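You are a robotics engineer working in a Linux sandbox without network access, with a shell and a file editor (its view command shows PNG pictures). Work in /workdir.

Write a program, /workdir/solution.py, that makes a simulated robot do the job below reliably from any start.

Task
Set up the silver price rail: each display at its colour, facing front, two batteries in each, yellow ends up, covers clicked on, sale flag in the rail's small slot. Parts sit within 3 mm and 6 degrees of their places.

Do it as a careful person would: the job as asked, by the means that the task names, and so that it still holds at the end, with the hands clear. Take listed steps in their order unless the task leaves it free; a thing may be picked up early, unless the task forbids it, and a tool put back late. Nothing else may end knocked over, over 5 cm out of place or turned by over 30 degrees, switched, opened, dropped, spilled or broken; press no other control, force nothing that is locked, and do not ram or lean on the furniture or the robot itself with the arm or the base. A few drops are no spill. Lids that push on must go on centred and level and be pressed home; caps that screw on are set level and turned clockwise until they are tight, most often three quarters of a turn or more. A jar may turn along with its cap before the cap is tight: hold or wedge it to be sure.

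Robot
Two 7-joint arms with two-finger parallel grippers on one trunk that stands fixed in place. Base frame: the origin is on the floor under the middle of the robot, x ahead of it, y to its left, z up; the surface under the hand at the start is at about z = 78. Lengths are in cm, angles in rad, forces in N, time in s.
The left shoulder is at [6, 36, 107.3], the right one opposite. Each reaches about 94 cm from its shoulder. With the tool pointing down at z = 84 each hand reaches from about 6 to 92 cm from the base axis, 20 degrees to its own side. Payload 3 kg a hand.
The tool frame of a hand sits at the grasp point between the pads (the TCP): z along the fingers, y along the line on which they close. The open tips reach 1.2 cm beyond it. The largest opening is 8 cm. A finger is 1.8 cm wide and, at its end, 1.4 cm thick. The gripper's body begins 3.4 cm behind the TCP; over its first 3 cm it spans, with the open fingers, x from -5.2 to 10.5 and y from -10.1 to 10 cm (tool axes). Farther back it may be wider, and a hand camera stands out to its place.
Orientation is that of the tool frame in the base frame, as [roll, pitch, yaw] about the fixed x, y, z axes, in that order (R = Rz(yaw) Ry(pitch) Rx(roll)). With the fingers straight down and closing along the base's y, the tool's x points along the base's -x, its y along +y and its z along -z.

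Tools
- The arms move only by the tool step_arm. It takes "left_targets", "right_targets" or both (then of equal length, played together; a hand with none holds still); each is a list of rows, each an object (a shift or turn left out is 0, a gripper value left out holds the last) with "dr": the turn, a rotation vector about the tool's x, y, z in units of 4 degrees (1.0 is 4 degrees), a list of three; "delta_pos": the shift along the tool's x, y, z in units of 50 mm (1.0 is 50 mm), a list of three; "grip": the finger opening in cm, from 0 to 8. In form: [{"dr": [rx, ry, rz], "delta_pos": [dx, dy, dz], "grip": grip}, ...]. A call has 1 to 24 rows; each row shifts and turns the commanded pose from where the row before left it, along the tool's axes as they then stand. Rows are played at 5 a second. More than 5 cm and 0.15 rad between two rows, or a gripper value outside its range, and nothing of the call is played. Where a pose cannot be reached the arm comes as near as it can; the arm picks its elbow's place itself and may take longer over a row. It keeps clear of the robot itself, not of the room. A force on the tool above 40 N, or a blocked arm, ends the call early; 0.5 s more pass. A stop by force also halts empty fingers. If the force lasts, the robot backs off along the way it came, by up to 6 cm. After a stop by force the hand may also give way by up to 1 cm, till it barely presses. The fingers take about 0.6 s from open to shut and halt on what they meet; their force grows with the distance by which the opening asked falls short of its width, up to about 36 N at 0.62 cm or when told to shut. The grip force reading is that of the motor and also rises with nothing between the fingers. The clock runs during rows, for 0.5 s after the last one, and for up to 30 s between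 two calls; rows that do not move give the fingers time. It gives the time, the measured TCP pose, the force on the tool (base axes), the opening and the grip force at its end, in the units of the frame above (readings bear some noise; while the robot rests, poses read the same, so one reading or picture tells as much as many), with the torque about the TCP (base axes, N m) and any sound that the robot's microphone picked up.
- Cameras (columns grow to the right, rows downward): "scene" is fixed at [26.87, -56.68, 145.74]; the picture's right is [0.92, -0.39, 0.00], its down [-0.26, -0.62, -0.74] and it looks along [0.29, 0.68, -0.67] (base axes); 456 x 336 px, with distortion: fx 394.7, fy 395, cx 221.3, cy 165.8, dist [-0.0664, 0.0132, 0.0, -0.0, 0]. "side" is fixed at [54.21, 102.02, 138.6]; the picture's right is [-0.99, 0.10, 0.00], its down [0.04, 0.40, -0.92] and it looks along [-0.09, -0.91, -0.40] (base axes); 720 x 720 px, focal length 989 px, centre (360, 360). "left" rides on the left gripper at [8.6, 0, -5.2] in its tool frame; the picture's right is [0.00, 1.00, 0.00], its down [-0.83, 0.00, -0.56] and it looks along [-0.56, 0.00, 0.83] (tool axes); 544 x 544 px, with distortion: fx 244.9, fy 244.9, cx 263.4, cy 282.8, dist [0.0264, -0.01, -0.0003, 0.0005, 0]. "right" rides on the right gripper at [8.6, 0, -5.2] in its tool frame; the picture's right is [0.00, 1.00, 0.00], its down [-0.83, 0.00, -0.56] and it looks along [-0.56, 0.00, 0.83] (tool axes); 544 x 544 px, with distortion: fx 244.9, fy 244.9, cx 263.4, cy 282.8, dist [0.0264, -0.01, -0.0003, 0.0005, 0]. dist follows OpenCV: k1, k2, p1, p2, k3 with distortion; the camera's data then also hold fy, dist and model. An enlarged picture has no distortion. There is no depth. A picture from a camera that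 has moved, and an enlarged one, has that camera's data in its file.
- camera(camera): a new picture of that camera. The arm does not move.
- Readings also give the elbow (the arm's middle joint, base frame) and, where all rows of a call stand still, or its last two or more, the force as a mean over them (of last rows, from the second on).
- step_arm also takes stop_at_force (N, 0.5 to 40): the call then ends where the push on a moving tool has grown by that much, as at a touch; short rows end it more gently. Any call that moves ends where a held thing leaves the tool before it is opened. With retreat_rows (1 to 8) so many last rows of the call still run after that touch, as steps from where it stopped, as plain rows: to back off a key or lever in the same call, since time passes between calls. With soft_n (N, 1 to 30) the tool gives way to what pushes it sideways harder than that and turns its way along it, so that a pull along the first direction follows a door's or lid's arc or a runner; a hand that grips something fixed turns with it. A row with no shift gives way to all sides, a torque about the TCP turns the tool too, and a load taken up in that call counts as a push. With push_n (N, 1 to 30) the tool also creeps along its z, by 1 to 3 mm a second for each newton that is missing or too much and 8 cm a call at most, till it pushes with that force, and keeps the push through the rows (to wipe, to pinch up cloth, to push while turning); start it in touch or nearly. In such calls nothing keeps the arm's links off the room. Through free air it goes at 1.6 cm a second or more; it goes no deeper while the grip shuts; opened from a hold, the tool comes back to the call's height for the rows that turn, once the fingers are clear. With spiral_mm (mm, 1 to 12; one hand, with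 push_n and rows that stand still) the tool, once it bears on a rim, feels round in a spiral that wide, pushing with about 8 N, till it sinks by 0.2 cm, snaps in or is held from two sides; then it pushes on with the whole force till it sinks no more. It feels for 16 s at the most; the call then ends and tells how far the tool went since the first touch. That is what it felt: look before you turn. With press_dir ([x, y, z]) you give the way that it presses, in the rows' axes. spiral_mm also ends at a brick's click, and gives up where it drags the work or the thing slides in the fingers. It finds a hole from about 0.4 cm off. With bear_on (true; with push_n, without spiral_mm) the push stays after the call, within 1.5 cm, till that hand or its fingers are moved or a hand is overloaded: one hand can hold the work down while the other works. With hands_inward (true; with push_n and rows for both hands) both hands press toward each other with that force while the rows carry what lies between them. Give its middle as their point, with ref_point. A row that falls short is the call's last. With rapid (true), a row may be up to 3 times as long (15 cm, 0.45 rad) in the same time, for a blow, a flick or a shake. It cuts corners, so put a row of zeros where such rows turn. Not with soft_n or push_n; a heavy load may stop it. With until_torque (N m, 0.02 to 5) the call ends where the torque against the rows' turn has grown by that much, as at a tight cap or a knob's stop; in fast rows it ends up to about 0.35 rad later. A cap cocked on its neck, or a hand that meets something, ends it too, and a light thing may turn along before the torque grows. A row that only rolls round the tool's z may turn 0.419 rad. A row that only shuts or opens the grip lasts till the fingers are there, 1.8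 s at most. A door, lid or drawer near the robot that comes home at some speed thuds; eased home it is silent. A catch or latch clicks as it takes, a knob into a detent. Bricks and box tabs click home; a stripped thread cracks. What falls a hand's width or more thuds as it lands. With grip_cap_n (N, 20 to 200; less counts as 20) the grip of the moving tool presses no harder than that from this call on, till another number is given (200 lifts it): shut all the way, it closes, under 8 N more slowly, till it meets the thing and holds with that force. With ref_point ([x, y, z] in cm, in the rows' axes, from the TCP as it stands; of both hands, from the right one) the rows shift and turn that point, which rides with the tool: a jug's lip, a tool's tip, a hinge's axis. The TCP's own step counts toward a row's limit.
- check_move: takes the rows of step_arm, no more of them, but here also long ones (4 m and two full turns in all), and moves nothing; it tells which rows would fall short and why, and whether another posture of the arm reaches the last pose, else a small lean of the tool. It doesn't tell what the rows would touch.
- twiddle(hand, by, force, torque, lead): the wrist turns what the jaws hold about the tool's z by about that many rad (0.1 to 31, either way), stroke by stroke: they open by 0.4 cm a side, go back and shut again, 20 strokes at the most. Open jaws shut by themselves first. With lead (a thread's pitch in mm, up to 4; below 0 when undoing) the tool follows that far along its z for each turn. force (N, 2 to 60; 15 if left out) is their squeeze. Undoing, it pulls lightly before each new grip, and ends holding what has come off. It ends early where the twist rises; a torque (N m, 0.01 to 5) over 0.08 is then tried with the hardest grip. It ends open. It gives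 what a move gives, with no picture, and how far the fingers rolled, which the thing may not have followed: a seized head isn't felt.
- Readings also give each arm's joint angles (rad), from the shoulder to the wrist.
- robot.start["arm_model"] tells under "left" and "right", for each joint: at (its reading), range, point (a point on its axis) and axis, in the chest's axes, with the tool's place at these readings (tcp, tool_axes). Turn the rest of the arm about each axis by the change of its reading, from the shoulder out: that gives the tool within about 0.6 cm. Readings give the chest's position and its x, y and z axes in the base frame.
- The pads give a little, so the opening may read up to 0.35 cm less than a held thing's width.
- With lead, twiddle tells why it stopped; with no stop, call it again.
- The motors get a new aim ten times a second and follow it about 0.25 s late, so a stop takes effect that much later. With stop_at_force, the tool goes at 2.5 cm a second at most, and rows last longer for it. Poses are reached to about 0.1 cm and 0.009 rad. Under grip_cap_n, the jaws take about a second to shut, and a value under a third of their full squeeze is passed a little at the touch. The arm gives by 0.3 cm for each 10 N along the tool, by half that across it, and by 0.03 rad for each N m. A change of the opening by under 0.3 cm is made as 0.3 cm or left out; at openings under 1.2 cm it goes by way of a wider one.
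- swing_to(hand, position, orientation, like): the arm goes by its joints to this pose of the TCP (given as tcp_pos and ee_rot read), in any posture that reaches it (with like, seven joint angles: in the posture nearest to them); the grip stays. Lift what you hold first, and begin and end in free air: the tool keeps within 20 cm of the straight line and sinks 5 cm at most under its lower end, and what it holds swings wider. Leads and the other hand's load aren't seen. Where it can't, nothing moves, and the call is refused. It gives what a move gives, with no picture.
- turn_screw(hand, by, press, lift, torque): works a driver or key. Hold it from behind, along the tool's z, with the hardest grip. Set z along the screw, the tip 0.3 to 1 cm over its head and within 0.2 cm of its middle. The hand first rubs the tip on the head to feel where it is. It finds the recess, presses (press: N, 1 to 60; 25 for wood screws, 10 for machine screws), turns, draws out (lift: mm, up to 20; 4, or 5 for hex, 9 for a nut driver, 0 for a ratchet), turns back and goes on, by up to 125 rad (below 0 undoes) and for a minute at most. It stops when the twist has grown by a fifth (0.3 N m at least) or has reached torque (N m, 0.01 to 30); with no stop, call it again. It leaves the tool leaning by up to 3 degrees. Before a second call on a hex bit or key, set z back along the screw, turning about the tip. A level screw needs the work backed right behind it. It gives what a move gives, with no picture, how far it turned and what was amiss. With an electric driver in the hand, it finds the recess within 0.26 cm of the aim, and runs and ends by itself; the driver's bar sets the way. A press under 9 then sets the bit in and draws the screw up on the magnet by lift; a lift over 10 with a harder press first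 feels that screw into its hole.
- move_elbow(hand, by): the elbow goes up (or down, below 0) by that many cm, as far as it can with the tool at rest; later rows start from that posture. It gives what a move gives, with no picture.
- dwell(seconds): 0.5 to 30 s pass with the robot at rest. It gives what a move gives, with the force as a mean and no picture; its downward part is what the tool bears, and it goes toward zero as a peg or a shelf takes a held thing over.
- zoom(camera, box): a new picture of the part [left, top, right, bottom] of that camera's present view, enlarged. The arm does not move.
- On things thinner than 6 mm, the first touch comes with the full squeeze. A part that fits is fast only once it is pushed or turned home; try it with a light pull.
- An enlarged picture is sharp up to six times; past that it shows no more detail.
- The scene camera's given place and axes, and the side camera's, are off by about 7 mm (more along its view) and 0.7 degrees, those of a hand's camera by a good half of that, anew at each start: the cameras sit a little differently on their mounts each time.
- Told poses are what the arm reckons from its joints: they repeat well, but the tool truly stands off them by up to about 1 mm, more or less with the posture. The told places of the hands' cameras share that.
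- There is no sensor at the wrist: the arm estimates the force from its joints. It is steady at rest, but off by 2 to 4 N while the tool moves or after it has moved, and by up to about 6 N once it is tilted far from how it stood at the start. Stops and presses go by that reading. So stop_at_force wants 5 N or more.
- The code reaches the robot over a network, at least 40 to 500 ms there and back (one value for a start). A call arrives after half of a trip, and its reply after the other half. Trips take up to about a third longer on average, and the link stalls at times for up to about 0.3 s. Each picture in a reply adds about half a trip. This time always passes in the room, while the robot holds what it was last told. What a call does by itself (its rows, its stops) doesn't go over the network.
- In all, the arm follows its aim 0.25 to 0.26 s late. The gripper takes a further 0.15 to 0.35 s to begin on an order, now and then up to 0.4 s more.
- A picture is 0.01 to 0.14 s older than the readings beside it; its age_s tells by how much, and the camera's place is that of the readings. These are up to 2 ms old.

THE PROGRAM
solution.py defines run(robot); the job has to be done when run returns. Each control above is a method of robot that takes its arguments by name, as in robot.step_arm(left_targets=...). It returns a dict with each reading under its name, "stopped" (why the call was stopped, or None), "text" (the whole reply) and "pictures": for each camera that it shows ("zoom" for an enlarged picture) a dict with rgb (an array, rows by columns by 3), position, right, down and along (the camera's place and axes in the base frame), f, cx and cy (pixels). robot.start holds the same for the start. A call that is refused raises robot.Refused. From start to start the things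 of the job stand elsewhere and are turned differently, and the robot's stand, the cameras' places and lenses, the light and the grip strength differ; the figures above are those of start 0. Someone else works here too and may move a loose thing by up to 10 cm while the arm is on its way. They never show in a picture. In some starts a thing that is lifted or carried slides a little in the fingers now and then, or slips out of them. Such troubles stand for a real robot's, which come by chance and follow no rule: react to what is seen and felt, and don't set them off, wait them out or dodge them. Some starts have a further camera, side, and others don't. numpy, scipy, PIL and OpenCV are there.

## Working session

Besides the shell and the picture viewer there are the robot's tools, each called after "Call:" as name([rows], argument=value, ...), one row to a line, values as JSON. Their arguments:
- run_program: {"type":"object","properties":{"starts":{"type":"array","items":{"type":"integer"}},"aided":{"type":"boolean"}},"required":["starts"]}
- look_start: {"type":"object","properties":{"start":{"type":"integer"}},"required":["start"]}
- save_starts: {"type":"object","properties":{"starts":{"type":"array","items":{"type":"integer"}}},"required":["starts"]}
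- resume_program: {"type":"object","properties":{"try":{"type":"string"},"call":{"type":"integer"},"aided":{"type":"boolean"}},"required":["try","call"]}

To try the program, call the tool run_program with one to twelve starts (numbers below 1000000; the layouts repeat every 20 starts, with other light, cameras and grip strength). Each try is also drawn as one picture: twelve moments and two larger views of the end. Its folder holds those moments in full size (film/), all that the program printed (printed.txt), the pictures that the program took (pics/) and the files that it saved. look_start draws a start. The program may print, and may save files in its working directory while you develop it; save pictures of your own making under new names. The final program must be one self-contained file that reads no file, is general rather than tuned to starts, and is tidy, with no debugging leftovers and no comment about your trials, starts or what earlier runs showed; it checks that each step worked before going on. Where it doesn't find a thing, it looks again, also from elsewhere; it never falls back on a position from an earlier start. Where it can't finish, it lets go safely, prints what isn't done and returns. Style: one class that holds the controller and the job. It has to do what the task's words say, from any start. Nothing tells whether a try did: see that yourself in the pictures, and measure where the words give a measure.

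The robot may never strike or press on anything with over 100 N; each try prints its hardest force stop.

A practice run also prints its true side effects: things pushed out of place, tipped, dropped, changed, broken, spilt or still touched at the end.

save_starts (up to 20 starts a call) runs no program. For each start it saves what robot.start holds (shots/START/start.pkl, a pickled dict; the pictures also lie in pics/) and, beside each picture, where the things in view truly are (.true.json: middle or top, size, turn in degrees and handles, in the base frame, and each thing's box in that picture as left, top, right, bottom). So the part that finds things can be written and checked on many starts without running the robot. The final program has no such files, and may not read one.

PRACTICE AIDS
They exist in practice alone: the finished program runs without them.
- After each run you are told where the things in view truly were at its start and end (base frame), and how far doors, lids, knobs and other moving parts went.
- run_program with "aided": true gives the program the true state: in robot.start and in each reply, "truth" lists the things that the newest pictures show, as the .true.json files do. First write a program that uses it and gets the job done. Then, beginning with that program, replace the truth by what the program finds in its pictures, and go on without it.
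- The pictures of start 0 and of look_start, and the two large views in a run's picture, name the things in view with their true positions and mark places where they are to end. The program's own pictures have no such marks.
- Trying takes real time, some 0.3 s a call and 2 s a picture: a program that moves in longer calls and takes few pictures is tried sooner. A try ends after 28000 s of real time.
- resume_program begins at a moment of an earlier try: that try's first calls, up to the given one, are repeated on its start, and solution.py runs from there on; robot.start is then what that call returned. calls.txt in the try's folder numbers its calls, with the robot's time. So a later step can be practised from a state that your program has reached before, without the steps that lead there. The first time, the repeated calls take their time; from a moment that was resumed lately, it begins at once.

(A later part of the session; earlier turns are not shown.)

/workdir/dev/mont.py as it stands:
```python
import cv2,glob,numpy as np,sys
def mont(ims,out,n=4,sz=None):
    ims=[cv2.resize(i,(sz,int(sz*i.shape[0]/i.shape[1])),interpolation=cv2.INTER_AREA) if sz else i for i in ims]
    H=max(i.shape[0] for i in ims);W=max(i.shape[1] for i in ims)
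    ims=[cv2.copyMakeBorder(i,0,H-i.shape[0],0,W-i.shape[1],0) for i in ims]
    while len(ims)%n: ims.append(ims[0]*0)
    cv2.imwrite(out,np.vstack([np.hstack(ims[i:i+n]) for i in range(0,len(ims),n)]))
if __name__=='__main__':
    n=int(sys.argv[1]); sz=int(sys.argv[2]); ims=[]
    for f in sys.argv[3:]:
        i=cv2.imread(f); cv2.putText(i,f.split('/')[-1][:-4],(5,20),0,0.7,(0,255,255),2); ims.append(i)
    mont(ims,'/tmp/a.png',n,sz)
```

Call:
run_program(starts=[18,19,100,101,102,103,104,105,106,107,108,109], aided=false)

```text
start 18: the program ran to its end; ended at 594 s after 325 calls; force stops 0; side effects: none; picture: runs/047_start18/film.png
truly, at the start (base frame, cm): price display middle [58.5, 14.1, 82.0], turned -90.0 degrees; battery middle [58.0, -6.0, 81.9], turned -90.0 degrees; battery middle [58.0, -10.5, 81.9], turned -90.0 degrees; price display middle [58.5, 2.7, 82.0], turned -90.0 degrees; battery middle [58.0, -15.0, 81.9], turned -90.0 degrees; battery middle [53.0, -6.0, 81.9], turned -90.0 degrees; price display middle [58.5, 25.5, 82.0], turned -90.0 degrees; battery middle [53.0, -10.5, 81.9], turned -90.0 degrees; battery middle [53.0, -15.0, 81.9], turned -90.0 degrees; sale flag middle [66.8, -13.5, 83.6], turned -90.0 degrees; battery cover middle [52.5, 14.1, 80.4], turned -90.0 degrees; battery cover middle [52.5, 2.7, 80.4], turned -90.0 degrees; battery cover middle [52.5, 25.5, 80.4], turned -90.0 degrees; parts board middle [60.3, 6.5, 79.6], turned -90.0 degrees; price rail middle [67.5, 11.0, 80.9], turned -90.0 degrees; sample cup middle [84.0, 25.5, 80.9], turned -90.0 degrees
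truly, at the end (base frame, cm): price display middle [67.5, 23.5, 84.4], turned -90.0 degrees; battery middle [67.5, 21.5, 86.6], turned -90.0 degrees; battery middle [67.5, 11.5, 86.6], turned -64.0 degrees; price display middle [67.5, 13.5, 84.4], turned -90.0 degrees; battery middle [67.6, 1.4, 86.6], turned -46.0 degrees; battery middle [67.5, 25.5, 86.6], turned -45.0 degrees; price display middle [67.5, 3.5, 84.4], turned -90.0 degrees; battery middle [67.5, 15.5, 86.6], turned -43.0 degrees; battery middle [67.5, 5.4, 86.6], turned -45.0 degrees; sale flag middle [67.5, -4.0, 85.8], turned -90.0 degrees; battery cover middle [67.5, 13.5, 88.2], turned -90.0 degrees; battery cover middle [67.5, 3.5, 88.2], turned -90.0 degrees; battery cover middle [67.5, 23.5, 88.2], turned -90.0 degrees
truly, parts that move: right bench drawer slides from 0 (shut) to 380 (open) mm: 0 at the start, 0 to 0 on the way, 0 at the end
dL0 not yet SLIP@33 z87.47 refind display@34 True [58.56 25.32 82.07] up1.00 eNone; dL1; dL1; dL1; bL1; bL1; bL1; bL1; bL1; bL1; cL1; cL1; cL1; sR1; The price rail is set up.
real 1807 cpu 104 pics 112

start 19: the program ran to its end; ended at 527 s after 318 calls; force stops 0; side effects: none; picture: runs/047_start19/film.png
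truly, at the start (base frame, cm): price display middle [48.5, 14.1, 82.0], turned -90.0 degrees; battery middle [48.0, -6.0, 81.9], turned -90.0 degrees; battery middle [48.0, -10.5, 81.9], turned -90.0 degrees; price display middle [48.5, 2.7, 82.0], turned -90.0 degrees; battery middle [48.0, -15.0, 81.9], turned -90.0 degrees; battery middle [43.0, -6.0, 81.9], turned -90.0 degrees; price display middle [48.5, 25.5, 82.0], turned -90.0 degrees; battery middle [43.0, -10.5, 81.9], turned -90.0 degrees; battery middle [43.0, -15.0, 81.9], turned -90.0 degrees; sale flag middle [56.8, -13.5, 83.6], turned -90.0 degrees; battery cover middle [42.5, 14.1, 80.4], turned -90.0 degrees; battery cover middle [42.5, 2.7, 80.4], turned -90.0 degrees; battery cover middle [42.5, 25.5, 80.4], turned -90.0 degrees; parts board middle [50.3, 6.5, 79.6], turned -90.0 degrees; price rail middle [57.5, 11.0, 80.9], turned -90.0 degrees; crumpled paper middle [68.1, 4.4, 79.6]
truly, at the end (base frame, cm): price display middle [57.5, 23.5, 84.4], turned -90.0 degrees; battery middle [57.5, 21.5, 86.6], turned -90.0 degrees; battery middle [57.6, 11.5, 86.6], turned -47.0 degrees; price display middle [57.6, 13.5, 84.4], turned -90.0 degrees; battery middle [57.5, 1.5, 86.6], turned -46.0 degrees; battery middle [57.5, 25.5, 86.6], turned -46.0 degrees; price display middle [57.5, 3.5, 84.4], turned -90.0 degrees; battery middle [57.6, 15.5, 86.6], turned -46.0 degrees; battery middle [57.5, 5.5, 86.6], turned -46.0 degrees; sale flag middle [57.5, -4.0, 85.8], turned -90.0 degrees; battery cover middle [57.6, 13.5, 88.2], turned -90.0 degrees; battery cover middle [57.5, 3.5, 88.2], turned -90.0 degrees; battery cover middle [57.5, 23.5, 88.2], turned -90.0 degrees
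truly, parts that move: right bench drawer slides from 0 (shut) to 380 (open) mm: 0 at the start, 0 to 0 on the way, 0 at the end
dR1; dL1; dL1; bL1; bL1; bL1; bL1; bL1; bL1; cL1; cL1; cL1; sL1; The price rail is set up.
real 1690 cpu 94 pics 112

start 100: the program ran to its end; ended at 214 s after 96 calls; force stops 0; side effects: none; picture: runs/047_start100/film.png
truly, at the start (base frame, cm): price display middle [53.5, 4.1, 82.0], turned -90.0 degrees; battery middle [53.0, -16.0, 81.9], turned -90.0 degrees; battery middle [53.0, -20.5, 81.9], turned -90.0 degrees; price display middle [53.5, -7.3, 82.0], turned -90.0 degrees; battery middle [53.0, -25.0, 81.9], turned -90.0 degrees; battery middle [48.0, -16.0, 81.9], turned -90.0 degrees; price display middle [53.5, 15.5, 82.0], turned -90.0 degrees; battery middle [48.0, -20.5, 81.9], turned -90.0 degrees; battery middle [48.0, -25.0, 81.9], turned -90.0 degrees; sale flag middle [61.8, -23.5, 83.6], turned -90.0 degrees; battery cover middle [47.5, 4.1, 80.4], turned -90.0 degrees; battery cover middle [46.1, -10.5, 80.4], turned 142.0 degrees; battery cover middle [47.5, 15.5, 80.4], turned -90.0 degrees; parts board middle [55.2, -3.5, 79.6], turned -90.0 degrees; delivery note middle [74.4, -20.0, 78.0], turned -95.0 degrees; price rail middle [62.5, 1.0, 80.9], turned -90.0 degrees
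truly, at the end (base frame, cm): price display middle [53.5, 4.1, 82.0], turned -90.0 degrees; battery middle [53.0, -16.0, 81.9], turned -90.0 degrees; battery middle [53.0, -20.5, 81.9], turned -90.0 degrees; price display middle [53.5, -7.3, 82.0], turned -90.0 degrees; battery middle [53.0, -25.0, 81.9], turned -90.0 degrees; battery middle [48.0, -16.0, 81.9], turned -90.0 degrees; price display middle [53.5, 15.5, 82.0], turned -90.0 degrees; battery middle [48.0, -20.5, 81.9], turned -90.0 degrees; battery middle [48.0, -25.0, 81.9], turned -90.0 degrees; sale flag middle [61.8, -23.5, 83.6], turned -90.0 degrees; battery cover middle [47.5, 4.1, 80.4], turned -90.0 degrees; battery cover middle [46.1, -10.5, 80.4], turned 142.0 degrees; battery cover middle [47.5, 15.5, 80.4], turned -90.0 degrees
truly, parts that move: spray bottle trigger turns from 0 (shut) to 20 (open) degrees: -0 at the start, -0 to -0 on the way, -0 at the end
Stopped: a sale flag was not found. Not fitted: all parts.
nofit sal M26 0.49 nofit sal M27 0.47 nofit sal M28 0.39 nofit sal M29 0.64 nofit sal M30 0.64 nofit sal M31 0.67 real 533 cpu 62 pics 42

start 101: the program ran to its end; ended at 537 s after 332 calls; force stops 0; side effects: none; picture: runs/047_start101/film.png
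truly, at the start (base frame, cm): price display middle [53.5, 19.1, 82.0], turned -90.0 degrees; battery middle [53.0, -1.0, 81.9], turned -90.0 degrees; battery middle [53.0, -5.5, 81.9], turned -90.0 degrees; price display middle [53.5, 7.7, 82.0], turned -90.0 degrees; battery middle [53.0, -10.0, 81.9], turned -90.0 degrees; battery middle [48.0, -1.0, 81.9], turned -90.0 degrees; price display middle [53.5, 30.5, 82.0], turned -90.0 degrees; battery middle [48.0, -5.5, 81.9], turned -90.0 degrees; battery middle [48.0, -10.0, 81.9], turned -90.0 degrees; sale flag middle [61.8, -8.5, 83.6], turned -90.0 degrees; battery cover middle [47.5, 19.1, 80.4], turned -90.0 degrees; battery cover middle [47.5, 7.7, 80.4], turned -90.0 degrees; battery cover middle [46.0, 33.1, 80.4], turned 112.0 degrees; delivery note middle [74.4, -5.0, 78.0], turned -95.0 degrees; crumpled paper middle [73.1, 9.4, 79.6]; parts board middle [55.3, 11.5, 79.6], turned -90.0 degrees
truly, at the end (base frame, cm): price display middle [62.5, 28.4, 84.4], turned -90.0 degrees; battery middle [62.4, 26.4, 86.6], turned -90.0 degrees; battery middle [62.6, 16.5, 86.6], turned -45.0 degrees; price display middle [62.5, 18.5, 84.4], turned -90.0 degrees; battery middle [62.5, 6.6, 86.6], turned -47.0 degrees; battery middle [62.5, 30.4, 86.6], turned -45.0 degrees; price display middle [62.5, 8.5, 84.4], turned -90.0 degrees; battery middle [62.6, 20.5, 86.6], turned -101.0 degrees; battery middle [62.5, 10.5, 86.6], turned -45.0 degrees; sale flag middle [62.6, 1.0, 85.8], turned -90.0 degrees; battery cover middle [62.5, 18.5, 88.2], turned -90.0 degrees; battery cover middle [62.5, 8.5, 88.2], turned -90.0 degrees; battery cover middle [62.5, 28.4, 88.2], turned 90.0 degrees
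truly, parts that move: right bench drawer slides from 0 (shut) to 380 (open) mm: 0 at the start, 0 to 0 on the way, 0 at the end
dL1; dL1; dL1; bL1; bL1; bL1; bL0 not yet SLIP@161 z88.1 refind battery@162 True [47.97 -5.52 81.82] up1.00 eNone; bL1; bL1; bL1; cL1; cL1; cL1; sL1; The price rail is set up.
real 1741 cpu 102 pics 117

start 102: the program ran to its end; ended at 487 s after 310 calls; force stops 0; side effects: none; picture: runs/047_start102/film.png
truly, at the start (base frame, cm): price display middle [43.5, 9.1, 82.0], turned -90.0 degrees; battery middle [43.0, -11.0, 81.9], turned -90.0 degrees; battery middle [43.0, -15.5, 81.9], turned -90.0 degrees; price display middle [43.5, -2.3, 82.0], turned -90.0 degrees; battery middle [43.0, -20.0, 81.9], turned -90.0 degrees; battery middle [38.0, -11.0, 81.9], turned -90.0 degrees; price display middle [43.5, 20.5, 82.0], turned -90.0 degrees; battery middle [38.0, -15.5, 81.9], turned -90.0 degrees; battery middle [38.0, -20.0, 81.9], turned -90.0 degrees; sale flag middle [51.8, -18.5, 83.6], turned -90.0 degrees; battery cover middle [35.8, 8.6, 80.4], turned -117.0 degrees; battery cover middle [37.5, -2.3, 80.4], turned -90.0 degrees; battery cover middle [37.8, 21.4, 80.4], turned -105.0 degrees; spray bottle trigger middle [79.8, 7.0, 100.5], turned to -0.0 degrees (shut 0.0, open 20.0); delivery note middle [64.4, -15.0, 78.0], turned -95.0 degrees; crumpled paper middle [63.1, -0.6, 79.6]
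truly, at the end (base frame, cm): price display middle [52.5, 18.5, 84.4], turned -90.0 degrees; battery middle [52.6, 16.6, 86.6], turned -45.0 degrees; battery middle [52.5, 6.5, 86.6], turned -48.0 degrees; price display middle [52.5, 8.5, 84.4], turned -90.0 degrees; battery middle [52.5, -3.6, 86.6], turned -91.0 degrees; battery middle [52.5, 20.5, 86.6], turned -91.0 degrees; price display middle [52.5, -1.5, 84.4], turned -90.0 degrees; battery middle [52.6, 10.5, 86.6], turned -45.0 degrees; battery middle [52.5, 0.5, 86.6], turned -45.0 degrees; sale flag middle [52.5, -9.0, 85.8], turned -90.0 degrees; battery cover middle [52.5, 8.5, 88.2], turned -90.0 degrees; battery cover middle [52.5, -1.5, 88.2], turned -90.0 degrees; battery cover middle [52.5, 18.5, 88.2], turned -90.0 degrees
truly, parts that move: spray bottle trigger turns from 0 (shut) to 20 (open) degrees: -0 at the start, -0 to -0 on the way, -0 at the end; right bench drawer slides from 0 (shut) to 380 (open) mm: 0 at the start, 0 to 0 on the way, 0 at the end
dR1; dR1; dR1; bR1; bR1; bR1; bR1; bR1; bR1; cR1 swing_to@213; cR1; cR1; sR1; The price rail is set up.
real 1579 cpu 89 pics 106

start 103: the program ran to its end; ended at 559 s after 318 calls; force stops 0; side effects: none; picture: runs/047_start103/film.png
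truly, at the start (base frame, cm): price display middle [48.5, 4.1, 82.0], turned -90.0 degrees; battery middle [48.0, -16.0, 81.9], turned -90.0 degrees; battery middle [48.0, -20.5, 81.9], turned -90.0 degrees; price display middle [48.5, -7.3, 82.0], turned -90.0 degrees; battery middle [48.0, -25.0, 81.9], turned -90.0 degrees; battery middle [43.0, -16.0, 81.9], turned -90.0 degrees; price display middle [48.5, 15.5, 82.0], turned -90.0 degrees; battery middle [43.0, -20.5, 81.9], turned -90.0 degrees; battery middle [43.0, -25.0, 81.9], turned -90.0 degrees; sale flag middle [56.8, -23.5, 83.6], turned -90.0 degrees; battery cover middle [44.1, 1.8, 80.4], turned 104.0 degrees; battery cover middle [44.2, -9.9, 80.4], turned 87.0 degrees; battery cover middle [42.5, 15.5, 80.4], turned -90.0 degrees; sample cup middle [74.0, 15.5, 80.9], turned -90.0 degrees; sponge middle [69.0, 5.5, 79.6]; sample cup middle [81.5, 15.5, 80.9], turned -90.0 degrees
truly, at the end (base frame, cm): price display middle [57.5, 13.5, 84.4], turned -90.0 degrees; battery middle [57.6, 11.4, 86.6], turned -45.0 degrees; battery middle [57.5, 1.6, 86.6], turned 136.0 degrees; price display middle [57.5, 3.5, 84.4], turned -90.0 degrees; battery middle [57.6, -8.5, 86.6], turned -90.0 degrees; battery middle [57.5, 15.5, 86.6], turned -44.0 degrees; price display middle [57.5, -6.5, 84.4], turned -90.0 degrees; battery middle [57.5, 5.6, 86.6], turned -45.0 degrees; battery middle [57.6, -4.5, 86.6], turned -90.0 degrees; sale flag middle [57.5, -14.0, 85.8], turned -90.0 degrees; battery cover middle [57.5, 3.5, 88.2], turned 90.0 degrees; battery cover middle [57.5, -6.5, 88.2], turned 90.0 degrees; battery cover middle [57.5, 13.5, 88.2], turned -90.0 degrees
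truly, parts that move: right bench drawer slides from 0 (shut) to 380 (open) mm: 0 at the start, 0 to 0 on the way, 0 at the end
dR1; dR1; dR1; bR1; bR1; bR1; bR1; bR1; bR1; cR1; cR1; cR1; sR1; The price rail is set up.
real 1826 cpu 96 pics 114

start 104: the program ran to its end; ended at 552 s after 316 calls; force stops 0; side effects: none; picture: runs/047_start104/film.png
truly, at the start (base frame, cm): price display middle [53.5, 9.1, 82.0], turned -90.0 degrees; battery middle [53.0, -11.0, 81.9], turned -90.0 degrees; battery middle [53.0, -15.5, 81.9], turned -90.0 degrees; price display middle [53.5, -2.3, 82.0], turned -90.0 degrees; battery middle [53.0, -20.0, 81.9], turned -90.0 degrees; battery middle [48.0, -11.0, 81.9], turned -90.0 degrees; price display middle [53.5, 20.5, 82.0], turned -90.0 degrees; battery middle [48.0, -15.5, 81.9], turned -90.0 degrees; battery middle [48.0, -20.0, 81.9], turned -90.0 degrees; sale flag middle [61.8, -18.5, 83.6], turned -90.0 degrees; battery cover middle [47.5, 9.1, 80.4], turned -90.0 degrees; battery cover middle [47.5, -2.3, 80.4], turned -90.0 degrees; battery cover middle [46.3, 18.7, 80.4], turned 44.0 degrees; parts board middle [55.3, 1.5, 79.6], turned -90.0 degrees; delivery note middle [74.4, -15.0, 78.0], turned -95.0 degrees; price rail middle [62.5, 6.0, 80.9], turned -90.0 degrees
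truly, at the end (base frame, cm): price display middle [62.5, 18.4, 84.4], turned -90.0 degrees; battery middle [62.5, 16.4, 86.6], turned -90.0 degrees; battery middle [62.5, 6.5, 86.6], turned -45.0 degrees; price display middle [62.5, 8.5, 84.4], turned -90.0 degrees; battery middle [62.4, -3.5, 86.6], turned -45.0 degrees; battery middle [62.4, 20.5, 86.6], turned -45.0 degrees; price display middle [62.5, -1.5, 84.4], turned -90.0 degrees; battery middle [62.5, 10.4, 86.6], turned -45.0 degrees; battery middle [62.5, 0.5, 86.6], turned -45.0 degrees; sale flag middle [62.5, -9.0, 85.8], turned -90.0 degrees; battery cover middle [62.5, 8.5, 88.2], turned -90.0 degrees; battery cover middle [62.5, -1.5, 88.2], turned -90.0 degrees; battery cover middle [62.5, 18.4, 88.2], turned 90.0 degrees
truly, parts that move: right bench drawer slides from 0 (shut) to 380 (open) mm: 0 at the start, 0 to 0 on the way, 0 at the end
dR1; dL1; dL1; bL1; bL1; bL1; bL1; bL1; bL1; cL1; cL1; cL1; sR1; The price rail is set up.
real 1713 cpu 93 pics 110

start 105: the program ran to its end; ended at 480 s after 309 calls; force stops 0; side effects: none; picture: runs/047_start105/film.png
truly, at the start (base frame, cm): price display middle [48.5, 19.1, 82.0], turned -90.0 degrees; battery middle [48.0, -1.0, 81.9], turned -90.0 degrees; battery middle [48.0, -5.5, 81.9], turned -90.0 degrees; price display middle [48.5, 7.7, 82.0], turned -90.0 degrees; battery middle [48.0, -10.0, 81.9], turned -90.0 degrees; battery middle [43.0, -1.0, 81.9], turned -90.0 degrees; price display middle [48.5, 30.5, 82.0], turned -90.0 degrees; battery middle [43.0, -5.5, 81.9], turned -90.0 degrees; battery middle [43.0, -10.0, 81.9], turned -90.0 degrees; sale flag middle [56.8, -8.5, 83.6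], turned -90.0 degrees; battery cover middle [42.5, 19.1, 80.4], turned -90.0 degrees; battery cover middle [42.5, 7.7, 80.4], turned -90.0 degrees; battery cover middle [42.5, 30.5, 80.4], turned -90.0 degrees; delivery note middle [69.4, -5.0, 78.0], turned -95.0 degrees; crumpled paper middle [68.1, 9.4, 79.6]; ink pad middle [83.4, -6.0, 78.8], turned 0.0 degrees
truly, at the end (base frame, cm): price display middle [57.5, 28.4, 84.4], turned -90.0 degrees; battery middle [57.5, 26.4, 86.6], turned -91.0 degrees; battery middle [57.5, 16.5, 86.6], turned -47.0 degrees; price display middle [57.5, 18.5, 84.4], turned -90.0 degrees; battery middle [57.5, 6.5, 86.6], turned -45.0 degrees; battery middle [57.4, 30.5, 86.6], turned -45.0 degrees; price display middle [57.5, 8.5, 84.4], turned -90.0 degrees; battery middle [57.5, 20.5, 86.6], turned -45.0 degrees; battery middle [57.5, 10.5, 86.6], turned -45.0 degrees; sale flag middle [57.5, 1.0, 85.8], turned -90.0 degrees; battery cover middle [57.5, 18.5, 88.2], turned -90.0 degrees; battery cover middle [57.5, 8.5, 88.2], turned -90.0 degrees; battery cover middle [57.5, 28.4, 88.2], turned -90.0 degrees
truly, parts that move: right bench drawer slides from 0 (shut) to 380 (open) mm: 0 at the start, 0 to 0 on the way, 0 at the end
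dL1; dL1; dL1; bL1; bL1; bL1; bL1; bL1; bL1; cL1; cL1; cL1; sL1; The price rail is set up.
real 1581 cpu 92 pics 107

start 106: the program ran to its end; ended at 488 s after 306 calls; force stops 0; side effects: none; picture: runs/047_start106/film.png
truly, at the start (base frame, cm): price display middle [48.5, 19.1, 82.0], turned -90.0 degrees; battery middle [48.0, -1.0, 81.9], turned -90.0 degrees; battery middle [48.0, -5.5, 81.9], turned -90.0 degrees; price display middle [48.5, 7.7, 82.0], turned -90.0 degrees; battery middle [48.0, -10.0, 81.9], turned -90.0 degrees; battery middle [43.0, -1.0, 81.9], turned -90.0 degrees; price display middle [48.5, 30.5, 82.0], turned -90.0 degrees; battery middle [43.0, -5.5, 81.9], turned -90.0 degrees; battery middle [43.0, -10.0, 81.9], turned -90.0 degrees; sale flag middle [56.8, -8.5, 83.6], turned -90.0 degrees; battery cover middle [40.9, 21.1, 80.4], turned -26.0 degrees; battery cover middle [43.1, 6.1, 80.4], turned -108.0 degrees; battery cover middle [42.5, 30.5, 80.4], turned -90.0 degrees; delivery note middle [69.4, -5.0, 78.0], turned -95.0 degrees; parts board middle [50.3, 11.5, 79.6], turned -90.0 degrees; crumpled paper middle [68.1, 9.5, 79.6]
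truly, at the end (base frame, cm): price display middle [57.5, 28.5, 84.4], turned -90.0 degrees; battery middle [57.5, 26.5, 86.6], turned -90.0 degrees; battery middle [57.5, 16.5, 86.6], turned -44.0 degrees; price display middle [57.5, 18.5, 84.4], turned -90.0 degrees; battery middle [57.5, 6.5, 86.6], turned -45.0 degrees; battery middle [57.6, 30.5, 86.6], turned -45.0 degrees; price display middle [57.5, 8.5, 84.4], turned -90.0 degrees; battery middle [57.6, 20.5, 86.6], turned -44.0 degrees; battery middle [57.5, 10.5, 86.6], turned -45.0 degrees; sale flag middle [57.5, 1.0, 85.8], turned -90.0 degrees; battery cover middle [57.5, 18.5, 88.2], turned -90.0 degrees; battery cover middle [57.5, 8.5, 88.2], turned -90.0 degrees; battery cover middle [57.5, 28.5, 88.2], turned -91.0 degrees
truly, parts that move: right bench drawer slides from 0 (shut) to 380 (open) mm: 0 at the start, 0 to 0 on the way, 0 at the end
dL1; dL1; dL1; bL1; bL1; bL1; bL1; bL1; bL1; cL1; cL1; cL1; sL1; The price rail is set up.
real 1642 cpu 89 pics 105

start 107: the program ran to its end; ended at 545 s after 329 calls; force stops 0; side effects: none; picture: runs/047_start107/film.png
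truly, at the start (base frame, cm): price display middle [63.5, 4.1, 82.0], turned -90.0 degrees; battery middle [63.0, -16.0, 81.9], turned -90.0 degrees; battery middle [63.0, -20.5, 81.9], turned -90.0 degrees; price display middle [63.5, -7.3, 82.0], turned -90.0 degrees; battery middle [63.0, -25.0, 81.9], turned -90.0 degrees; battery middle [58.0, -16.0, 81.9], turned -90.0 degrees; price display middle [63.5, 15.5, 82.0], turned -90.0 degrees; battery middle [58.0, -20.5, 81.9], turned -90.0 degrees; battery middle [58.0, -25.0, 81.9], turned -90.0 degrees; sale flag middle [71.8, -23.5, 83.6], turned -90.0 degrees; battery cover middle [57.5, 4.1, 80.4], turned -90.0 degrees; battery cover middle [58.0, -10.0, 80.4], turned 83.0 degrees; battery cover middle [57.5, 15.5, 80.4], turned -90.0 degrees; parts board middle [65.2, -3.5, 79.6], turned -90.0 degrees; delivery note middle [84.4, -20.0, 78.0], turned -95.0 degrees; price rail middle [72.5, 1.0, 80.9], turned -90.0 degrees
truly, at the end (base frame, cm): price display middle [72.6, 13.5, 84.4], turned -90.0 degrees; battery middle [72.6, 11.5, 86.6], turned -91.0 degrees; battery middle [72.6, 1.5, 86.6], turned -91.0 degrees; price display middle [72.5, 3.5, 84.4], turned -90.0 degrees; battery middle [72.6, -8.4, 86.6], turned -90.0 degrees; battery middle [72.5, 15.5, 86.6], turned -45.0 degrees; price display middle [72.5, -6.5, 84.4], turned -90.0 degrees; battery middle [72.5, 5.5, 86.6], turned -90.0 degrees; battery middle [72.5, -4.4, 86.6], turned -89.0 degrees; sale flag middle [72.5, -14.0, 85.8], turned -91.0 degrees; battery cover middle [72.5, 3.5, 88.2], turned -90.0 degrees; battery cover middle [72.5, -6.5, 88.2], turned 90.0 degrees; battery cover middle [72.6, 13.5, 88.2], turned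 -90.0 degrees
truly, parts that move: right bench drawer slides from 0 (shut) to 380 (open) mm: 0 at the start, 0 to 0 on the way, 0 at the end
dR1; dL1; dL1; bR1; bR1; bR1; bR1; bL1; bL1; cR1; cR1; cL1; sR1; The price rail is set up.
real 1767 cpu 94 pics 109

start 108: the program ran to its end; ended at 576 s after 309 calls; force stops 0; side effects: none; picture: runs/047_start108/film.png
truly, at the start (base frame, cm): price display middle [53.5, 14.1, 82.0], turned -90.0 degrees; battery middle [53.0, -6.0, 81.9], turned -90.0 degrees; battery middle [53.0, -10.5, 81.9], turned -90.0 degrees; price display middle [53.5, 2.7, 82.0], turned -90.0 degrees; battery middle [53.0, -15.0, 81.9], turned -90.0 degrees; battery middle [48.0, -6.0, 81.9], turned -90.0 degrees; price display middle [53.5, 25.5, 82.0], turned -90.0 degrees; battery middle [48.0, -10.5, 81.9], turned -90.0 degrees; battery middle [48.0, -15.0, 81.9], turned -90.0 degrees; sale flag middle [61.8, -13.5, 83.6], turned -90.0 degrees; battery cover middle [47.5, 14.1, 80.4], turned -90.0 degrees; battery cover middle [47.5, 2.7, 80.4], turned -90.0 degrees; battery cover middle [47.8, 28.0, 80.4], turned 79.0 degrees; delivery note middle [74.4, -10.0, 78.0], turned -95.0 degrees; parts board middle [55.3, 6.5, 79.6], turned -90.0 degrees; price rail middle [62.5, 11.0, 80.9], turned -90.0 degrees
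truly, at the end (base frame, cm): price display middle [62.5, 23.5, 84.4], turned -90.0 degrees; battery middle [62.5, 21.5, 86.6], turned -91.0 degrees; battery middle [62.4, 11.6, 86.6], turned -46.0 degrees; price display middle [62.5, 13.5, 84.4], turned -90.0 degrees; battery middle [62.5, 1.5, 86.6], turned -45.0 degrees; battery middle [62.5, 25.5, 86.6], turned -45.0 degrees; price display middle [62.5, 3.5, 84.4], turned -90.0 degrees; battery middle [62.5, 15.6, 86.6], turned -45.0 degrees; battery middle [62.5, 5.5, 86.6], turned -45.0 degrees; sale flag middle [62.5, -4.0, 85.8], turned -90.0 degrees; battery cover middle [62.5, 13.5, 88.2], turned -90.0 degrees; battery cover middle [62.5, 3.5, 88.2], turned -90.0 degrees; battery cover middle [62.5, 23.5, 88.2], turned 90.0 degrees
truly, parts that move: right bench drawer slides from 0 (shut) to 380 (open) mm: 0 at the start, 0 to 0 on the way, 0 at the end
dL1; dL1; dL1; bL1; bL1; bL1; bL1; bL1; bL1; cL1; cL1; cL1; sR1; The price rail is set up.
real 1804 cpu 91 pics 107

start 109: the program ran to its end; ended at 504 s after 316 calls; force stops 0; side effects: none; picture: runs/047_start109/film.png
truly, at the start (base frame, cm): price display middle [58.5, 4.1, 82.0], turned -90.0 degrees; battery middle [58.0, -16.0, 81.9], turned -90.0 degrees; battery middle [58.0, -20.5, 81.9], turned -90.0 degrees; price display middle [58.5, -7.3, 82.0], turned -90.0 degrees; battery middle [58.0, -25.0, 81.9], turned -90.0 degrees; battery middle [53.0, -16.0, 81.9], turned -90.0 degrees; price display middle [58.5, 15.5, 82.0], turned -90.0 degrees; battery middle [53.0, -20.5, 81.9], turned -90.0 degrees; battery middle [53.0, -25.0, 81.9], turned -90.0 degrees; sale flag middle [66.8, -23.5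, 83.6], turned -90.0 degrees; battery cover middle [52.5, 4.1, 80.4], turned -90.0 degrees; battery cover middle [52.5, -7.3, 80.4], turned -90.0 degrees; battery cover middle [51.0, 16.1, 80.4], turned 151.0 degrees; delivery note middle [79.4, -20.0, 78.0], turned -95.0 degrees; parts board middle [60.3, -3.5, 79.6], turned -90.0 degrees; crumpled paper middle [78.1, -5.5, 79.6]
truly, at the end (base frame, cm): price display middle [67.5, 13.5, 84.4], turned -90.0 degrees; battery middle [67.5, 11.5, 86.6], turned -89.0 degrees; battery middle [67.5, 1.4, 86.6], turned -90.0 degrees; price display middle [67.5, 3.5, 84.4], turned -90.0 degrees; battery middle [67.5, -8.5, 86.6], turned -90.0 degrees; battery middle [67.5, 15.5, 86.6], turned -45.0 degrees; price display middle [67.5, -6.5, 84.4], turned -90.0 degrees; battery middle [67.5, 5.4, 86.6], turned -90.0 degrees; battery middle [67.6, -4.5, 86.6], turned -89.0 degrees; sale flag middle [67.5, -14.0, 85.8], turned -90.0 degrees; battery cover middle [67.5, 3.5, 88.2], turned -90.0 degrees; battery cover middle [67.5, -6.5, 88.2], turned -90.0 degrees; battery cover middle [67.5, 13.5, 88.2], turned 90.0 degrees
truly, parts that move: right bench drawer slides from 0 (shut) to 380 (open) mm: 0 at the start, 0 to 0 on the way, 0 at the end
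dR1; dL1; dL1; bR1; bR1; bR1; bR1; bL1; bL1; cL1; cL1; cL1; sR1; The price rail is set up.
real 1607 cpu 93 pics 109
```

```bash
cd /workdir/dev; grep -v "^  step" ../runs/047_start100/log.txt | cut -c1-200 | tail -40; cat t8.py; cat rep.py; ls ../runs/047_start100/pics | head -20
```

```text
   M2 parts board  [4] r 0.67 moved [ 0.01 -0.02 -0.05 -0.12 -0.83  0.02] err None 
   M3 rail  [4] r 0.85 moved [-0.01 -0.01  0.05 -0.01 -0.78 -0.02] err None 
   M4 rail  [6] r 0.87 moved [-0.16 -0.17 -0.27  0.06  0.47  0.03] err None 
   M5 rail  [8] r 0.86 moved [-0.26 -0.3  -0.04 -0.36  0.69 -0.25] err None 
   M6 rail  [10] r 0.84 moved [-0.64 -0.38 -0.27 -0.31  1.09  0.02] err None 
   M7 rail  [12] r 0.87 moved [-0.93 -0.29 -0.14 -0.53  0.49  0.02] err None 
   M8 rail  [16] r 0.84 moved [-1.22  0.57  1.09  0.09 -0.79  0.08] err None 
   M9 rail  [18] r 0.78 moved [-0.94  0.29  1.34  0.02  1.22 -0.12] err None 
   M10 rail  [20] r 0.85 moved [-1.48  0.32  0.93  0.11  0.09  0.23] err None 
   M11 rail  [22] r 0.84 moved [-0.95  0.03  1.06  0.26  0.18  0.26] err None 
   M12 rail  [24] r 0.80 moved [-0.81 -0.33  1.07  0.    0.63  0.05] err None 
   M13 parts board  [4] r 0.67 moved [-0.   -0.   -0.01  0.   -0.08  0.01] err None 
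   M14 parts board  [6] r 0.71 moved [-0.13 -0.16 -0.29  0.22  0.09 -0.09] err None 
   M15 parts board  [8] r 0.64 moved [-0.19 -0.28 -0.09 -0.23  0.29 -0.26] err None 
   M16 parts board  [10] r 0.73 moved [-0.62 -0.38 -0.22 -0.22  0.22 -0.08] err None 
   M17 parts board  [12] r 0.65 moved [-0.86 -0.17  0.08 -0.16  0.84 -0.21] err None 
   M18 parts board  [16] r 0.65 moved [-1.24  0.6   1.04  0.01  0.28  0.24] err None 
   M19 parts board  [18] r 0.73 moved [-0.88  0.39  1.1  -0.21  0.32  0.04] err None 
   M20 parts board  [20] r 0.39 FAIL 
   M21 parts board  [22] r 0.58 moved [-1.02  0.36  0.76  0.15  0.57 -0.08] err None 
   M22 parts board  [24] r 0.58 moved [-0.83 -0.29  1.07  0.13  0.64 -0.02] err None 
CAL True [array([ 0.33, -0.2 , -0.28,  0.67,  0.14,  0.62]), array([-0.05, -0.09,  1.24,  0.37, -0.38,  0.57])] [None, None]
   M23 display  [4, 16, 6, 18] r 0.60 moved [ 0.05  0.01 -0.1  -0.04  0.44 -0.24] err None 
   M24 display  [4, 16, 6, 18] r 0.64 moved [-0.03 -0.07  0.05 -0.49  0.31  0.99] err None 
   M25 display  [4, 16, 6, 18] r 0.72 moved [ 0.05  0.02 -0.19  0.03  0.14  0.44] err None 
   M26 sale flag  [4, 16, 6, 18] r 0.49 FAIL 
   M27 sale flag  [4, 16, 6, 18] r 0.47 FAIL 
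   M28 sale flag  [4, 16, 6, 18] r 0.39 FAIL 
   M29 sale flag  [30, 32, 34, 36] r 0.64 FAIL 
   M30 sale flag  [54, 56, 58, 60] r 0.64 FAIL 
   M31 sale flag  [78, 80, 82, 84] r 0.67 FAIL 
Traceback (most recent call last):
  File "solution.py", line 1393, in take_stock
    r=super().take_stock()
  File "solution.py", line 1299, in take_stock
    flags = self.collect(FLAG, RED, 1, views)
  File "solution.py", line 882, in collect
    raise RuntimeError(f"a {shape.name} was not found")
RuntimeError: a sale flag was not found

# overlay with spots coloured by how they score
from rep import *
from mont import mont
def spots(c,th,v,size=600):
    im=draw(c,v,[th]); cam=c.camera(v); S=th.shape.spots; eye=apply(inv(th.pose),place(cam))
    facing=((eye-S['point'])*S['faces'][:,0]).sum(1)>0; w=apply(th.pose,S['point']); px,d=c.project(cam,v.lens,w)
    seen=facing&(first_hit(place(cam),w-place(cam),c.screens(v,th))>0.97)&((px>0)&(px<543)).all(1)
    layer=c.scorer(th,[v]).__closure__
    looks=[x.cell_contents for x in layer if isinstance(x.cell_contents,list)][0][0][-1]
    by={}
    for p,l in zip(px[seen].round().astype(int),S['look'][seen]):
        f=float(looks[l-OWN,p[1],p[0]]); by.setdefault(int(l),[]).append(f)
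        cv2.circle(im,tuple(p.tolist()),3,(255,255,0) if f>0.5 else (255,0,255),-1)
    print(th.shape.name,'r %.2f'%c.scorer(th,[v])(th.pose[None],blur=0.06)[0],{k:(len(x),round(np.mean(x),2)) for k,x in by.items()})
    return cv2.resize(im,(size,size))
if __name__=='__main__':
    R=Run(sys.argv[1]); ims=[]
    for k in sys.argv[2].split(','):
        k,*j=map(int,k.split(':')); c,th,vs,r=R.case(k)
        if r['pose'] is not None and len(sys.argv)<4: th.pose=r['pose']
        elif len(sys.argv)>3 and sys.argv[3]=='fit': th.pose=c.refine(th,c.climb(c.scorer(th,vs),th.pose,np.array(r['spread']),r['axes']),vs,np.array(r['spread']),r['axes'])
        ims.append(spots(c,th,vs[j[0] if j else -1],500))
    mont(ims,'/tmp/a.png',3)
"""offline replay of a run's measurements: R=Run('018_start0'); s,thing,views,rec=R.case(162)"""
import glob,os
from off import *
from PIL import Image
SH={x.name:x for x in (BOARD,RAIL,DISPLAY,BATTERY,COVER,FLAG)}
class Run:
    def __init__(s,name):
        d='/workdir/runs/'+name; s.V,s.M,s.whites=pickle.load(open(d+'/log.pkl','rb'))[:3]
        f=sorted(glob.glob(d+'/pics/*.png'),key=lambda p:int(os.path.basename(p).split('_')[0]))
        f=[p for p in f if not os.path.basename(p).startswith('000')]
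        s.files=[d+'/pics/000_left.png',d+'/pics/000_right.png']
        nstart=sum(v['call']==0 for v in s.V); s.files=s.files[:nstart]+f[len(f)-len(s.V)+nstart:]
        assert len(s.files)==len(s.V),(len(s.files),len(s.V))
        s.cache={}
    def ctl(s):
        c=RailSetter.__new__(RailSetter); c.random=np.random.default_rng(0); c.whites=dict(s.whites); c.lenses={}; c.held=None; c.hand=None
        c.mounts={h:[] for h in SIDES}; c.tools={}; c.things=[]; c.rail=c.board=None
        return c
    def view(s,n):
        if n not in s.cache:
            v=s.V[n]; c=s.ctl(); h=v['hand']
            c.reply={h+'_width':v['width'],OTHER[h]+'_width':v.get('other',(0,8))[1]}; c.tools[OTHER[h]]=v.get('other',(tool_pose((36,-46*SIDES[h],110)),8))[0]; c.reading=lambda hand:v['tool']
            w=c.make_view(h,dict(v['pic'],rgb=np.array(Image.open(s.files[n]).convert('RGB'))))
            w.n=n; w.tool=v['tool']; w.truth=v['truth']; w.call=v['call']
            if len(s.cache)>14: s.cache.pop(next(iter(s.cache)))
            s.cache[n]=w
        return s.cache[n]
    def case(s,k):
        r=s.M[k]; c=s.ctl(); c.camera_errors=r['errors']; by={}
        def mk(sn):
            if sn[0] not in by:
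                t=new_thing(SH[sn[1]],sn[2]); t.pose=sn[3]; by[sn[0]]=t
            return by[sn[0]]
        c.things=[mk(x) for x in r['things']]; th=mk(r['thing']); vs=[]
        for n in r['views']:
            w=s.view(n); v=s.V[n]; w.load=by.get(v['load']); w.load_boxes=v['load_boxes']; vs.append(w)
        if len(c.things)>1: c.rail,c.board=c.things[:2]
        return c,th,vs,r
def true_pose(th,truth):
    T=[t for t in truth if t['name']==NAMES[th.shape.name]]
    return min(T,key=lambda t:norm(place(th.pose)-t['centre'])) if T else None
000_left.json
000_left.png
000_right.json
000_right.png
000_scene.json
000_scene.png
000_side.json
000_side.png
005_left.json
005_left.png
007_left.json
007_left.png
009_left.json
009_left.png
012_left.json
012_left.png
014_left.json
014_left.png
019_right.json
019_right.png
```

View /workdir/runs/047_start100/film.png

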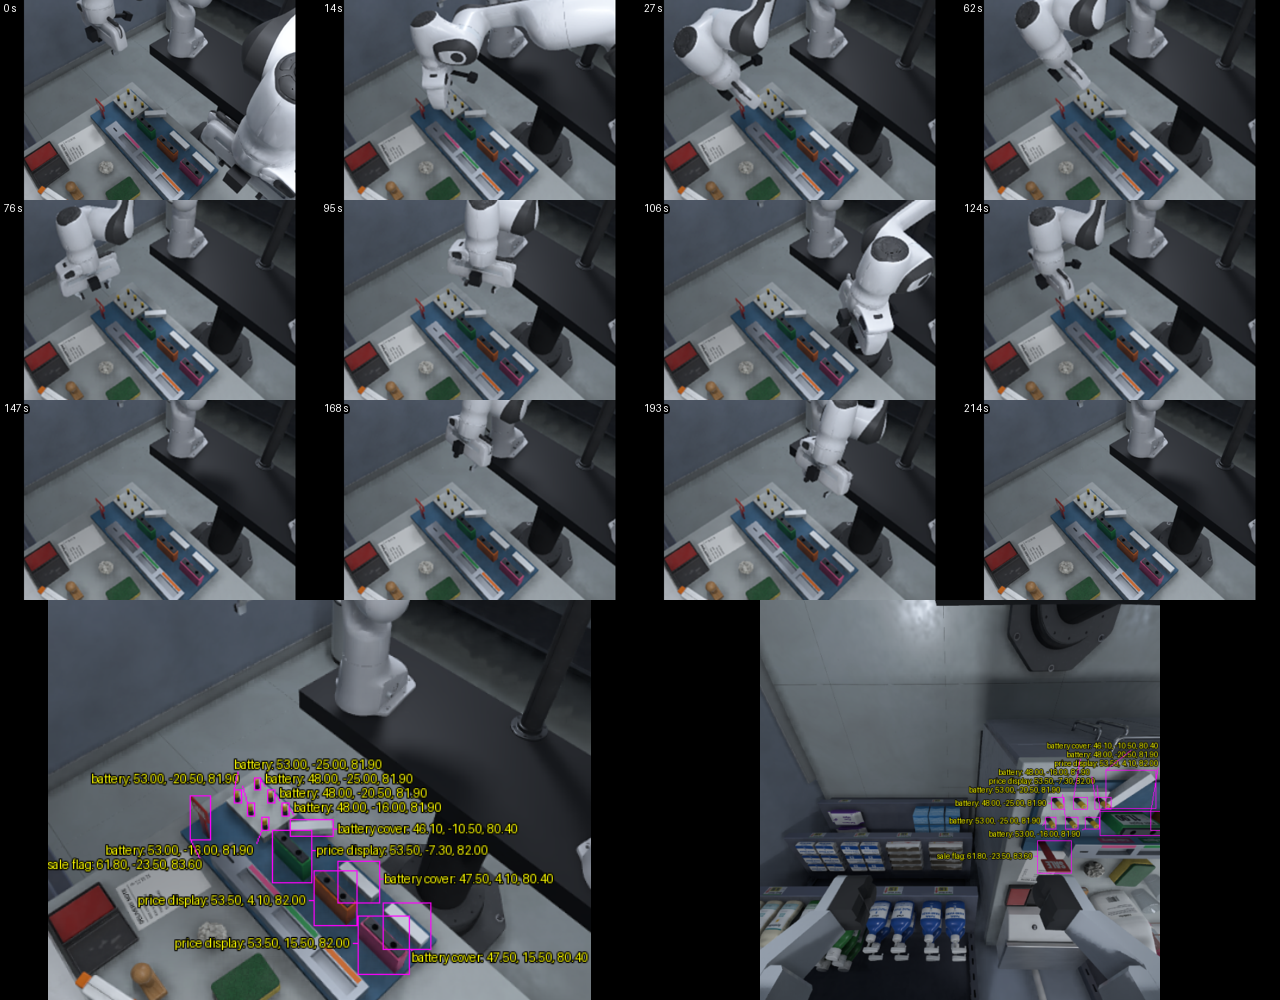

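```bash
cd /workdir/dev; python3 t8.py 047_start100 26:0,26:1,26:3,29:0,29:1,31:2 fit
```

```text
sale flag r 0.69 {2: (50, np.float64(0.74))}
sale flag r 0.62 {2: (50, np.float64(0.71))}
sale flag r 0.38 {2: (50, np.float64(0.31))}
sale flag r 0.55 {2: (50, np.float64(0.54))}
sale flag r 0.83 {2: (40, np.float64(0.88))}
sale flag r 0.65 {2: (50, np.float64(0.63))}
```

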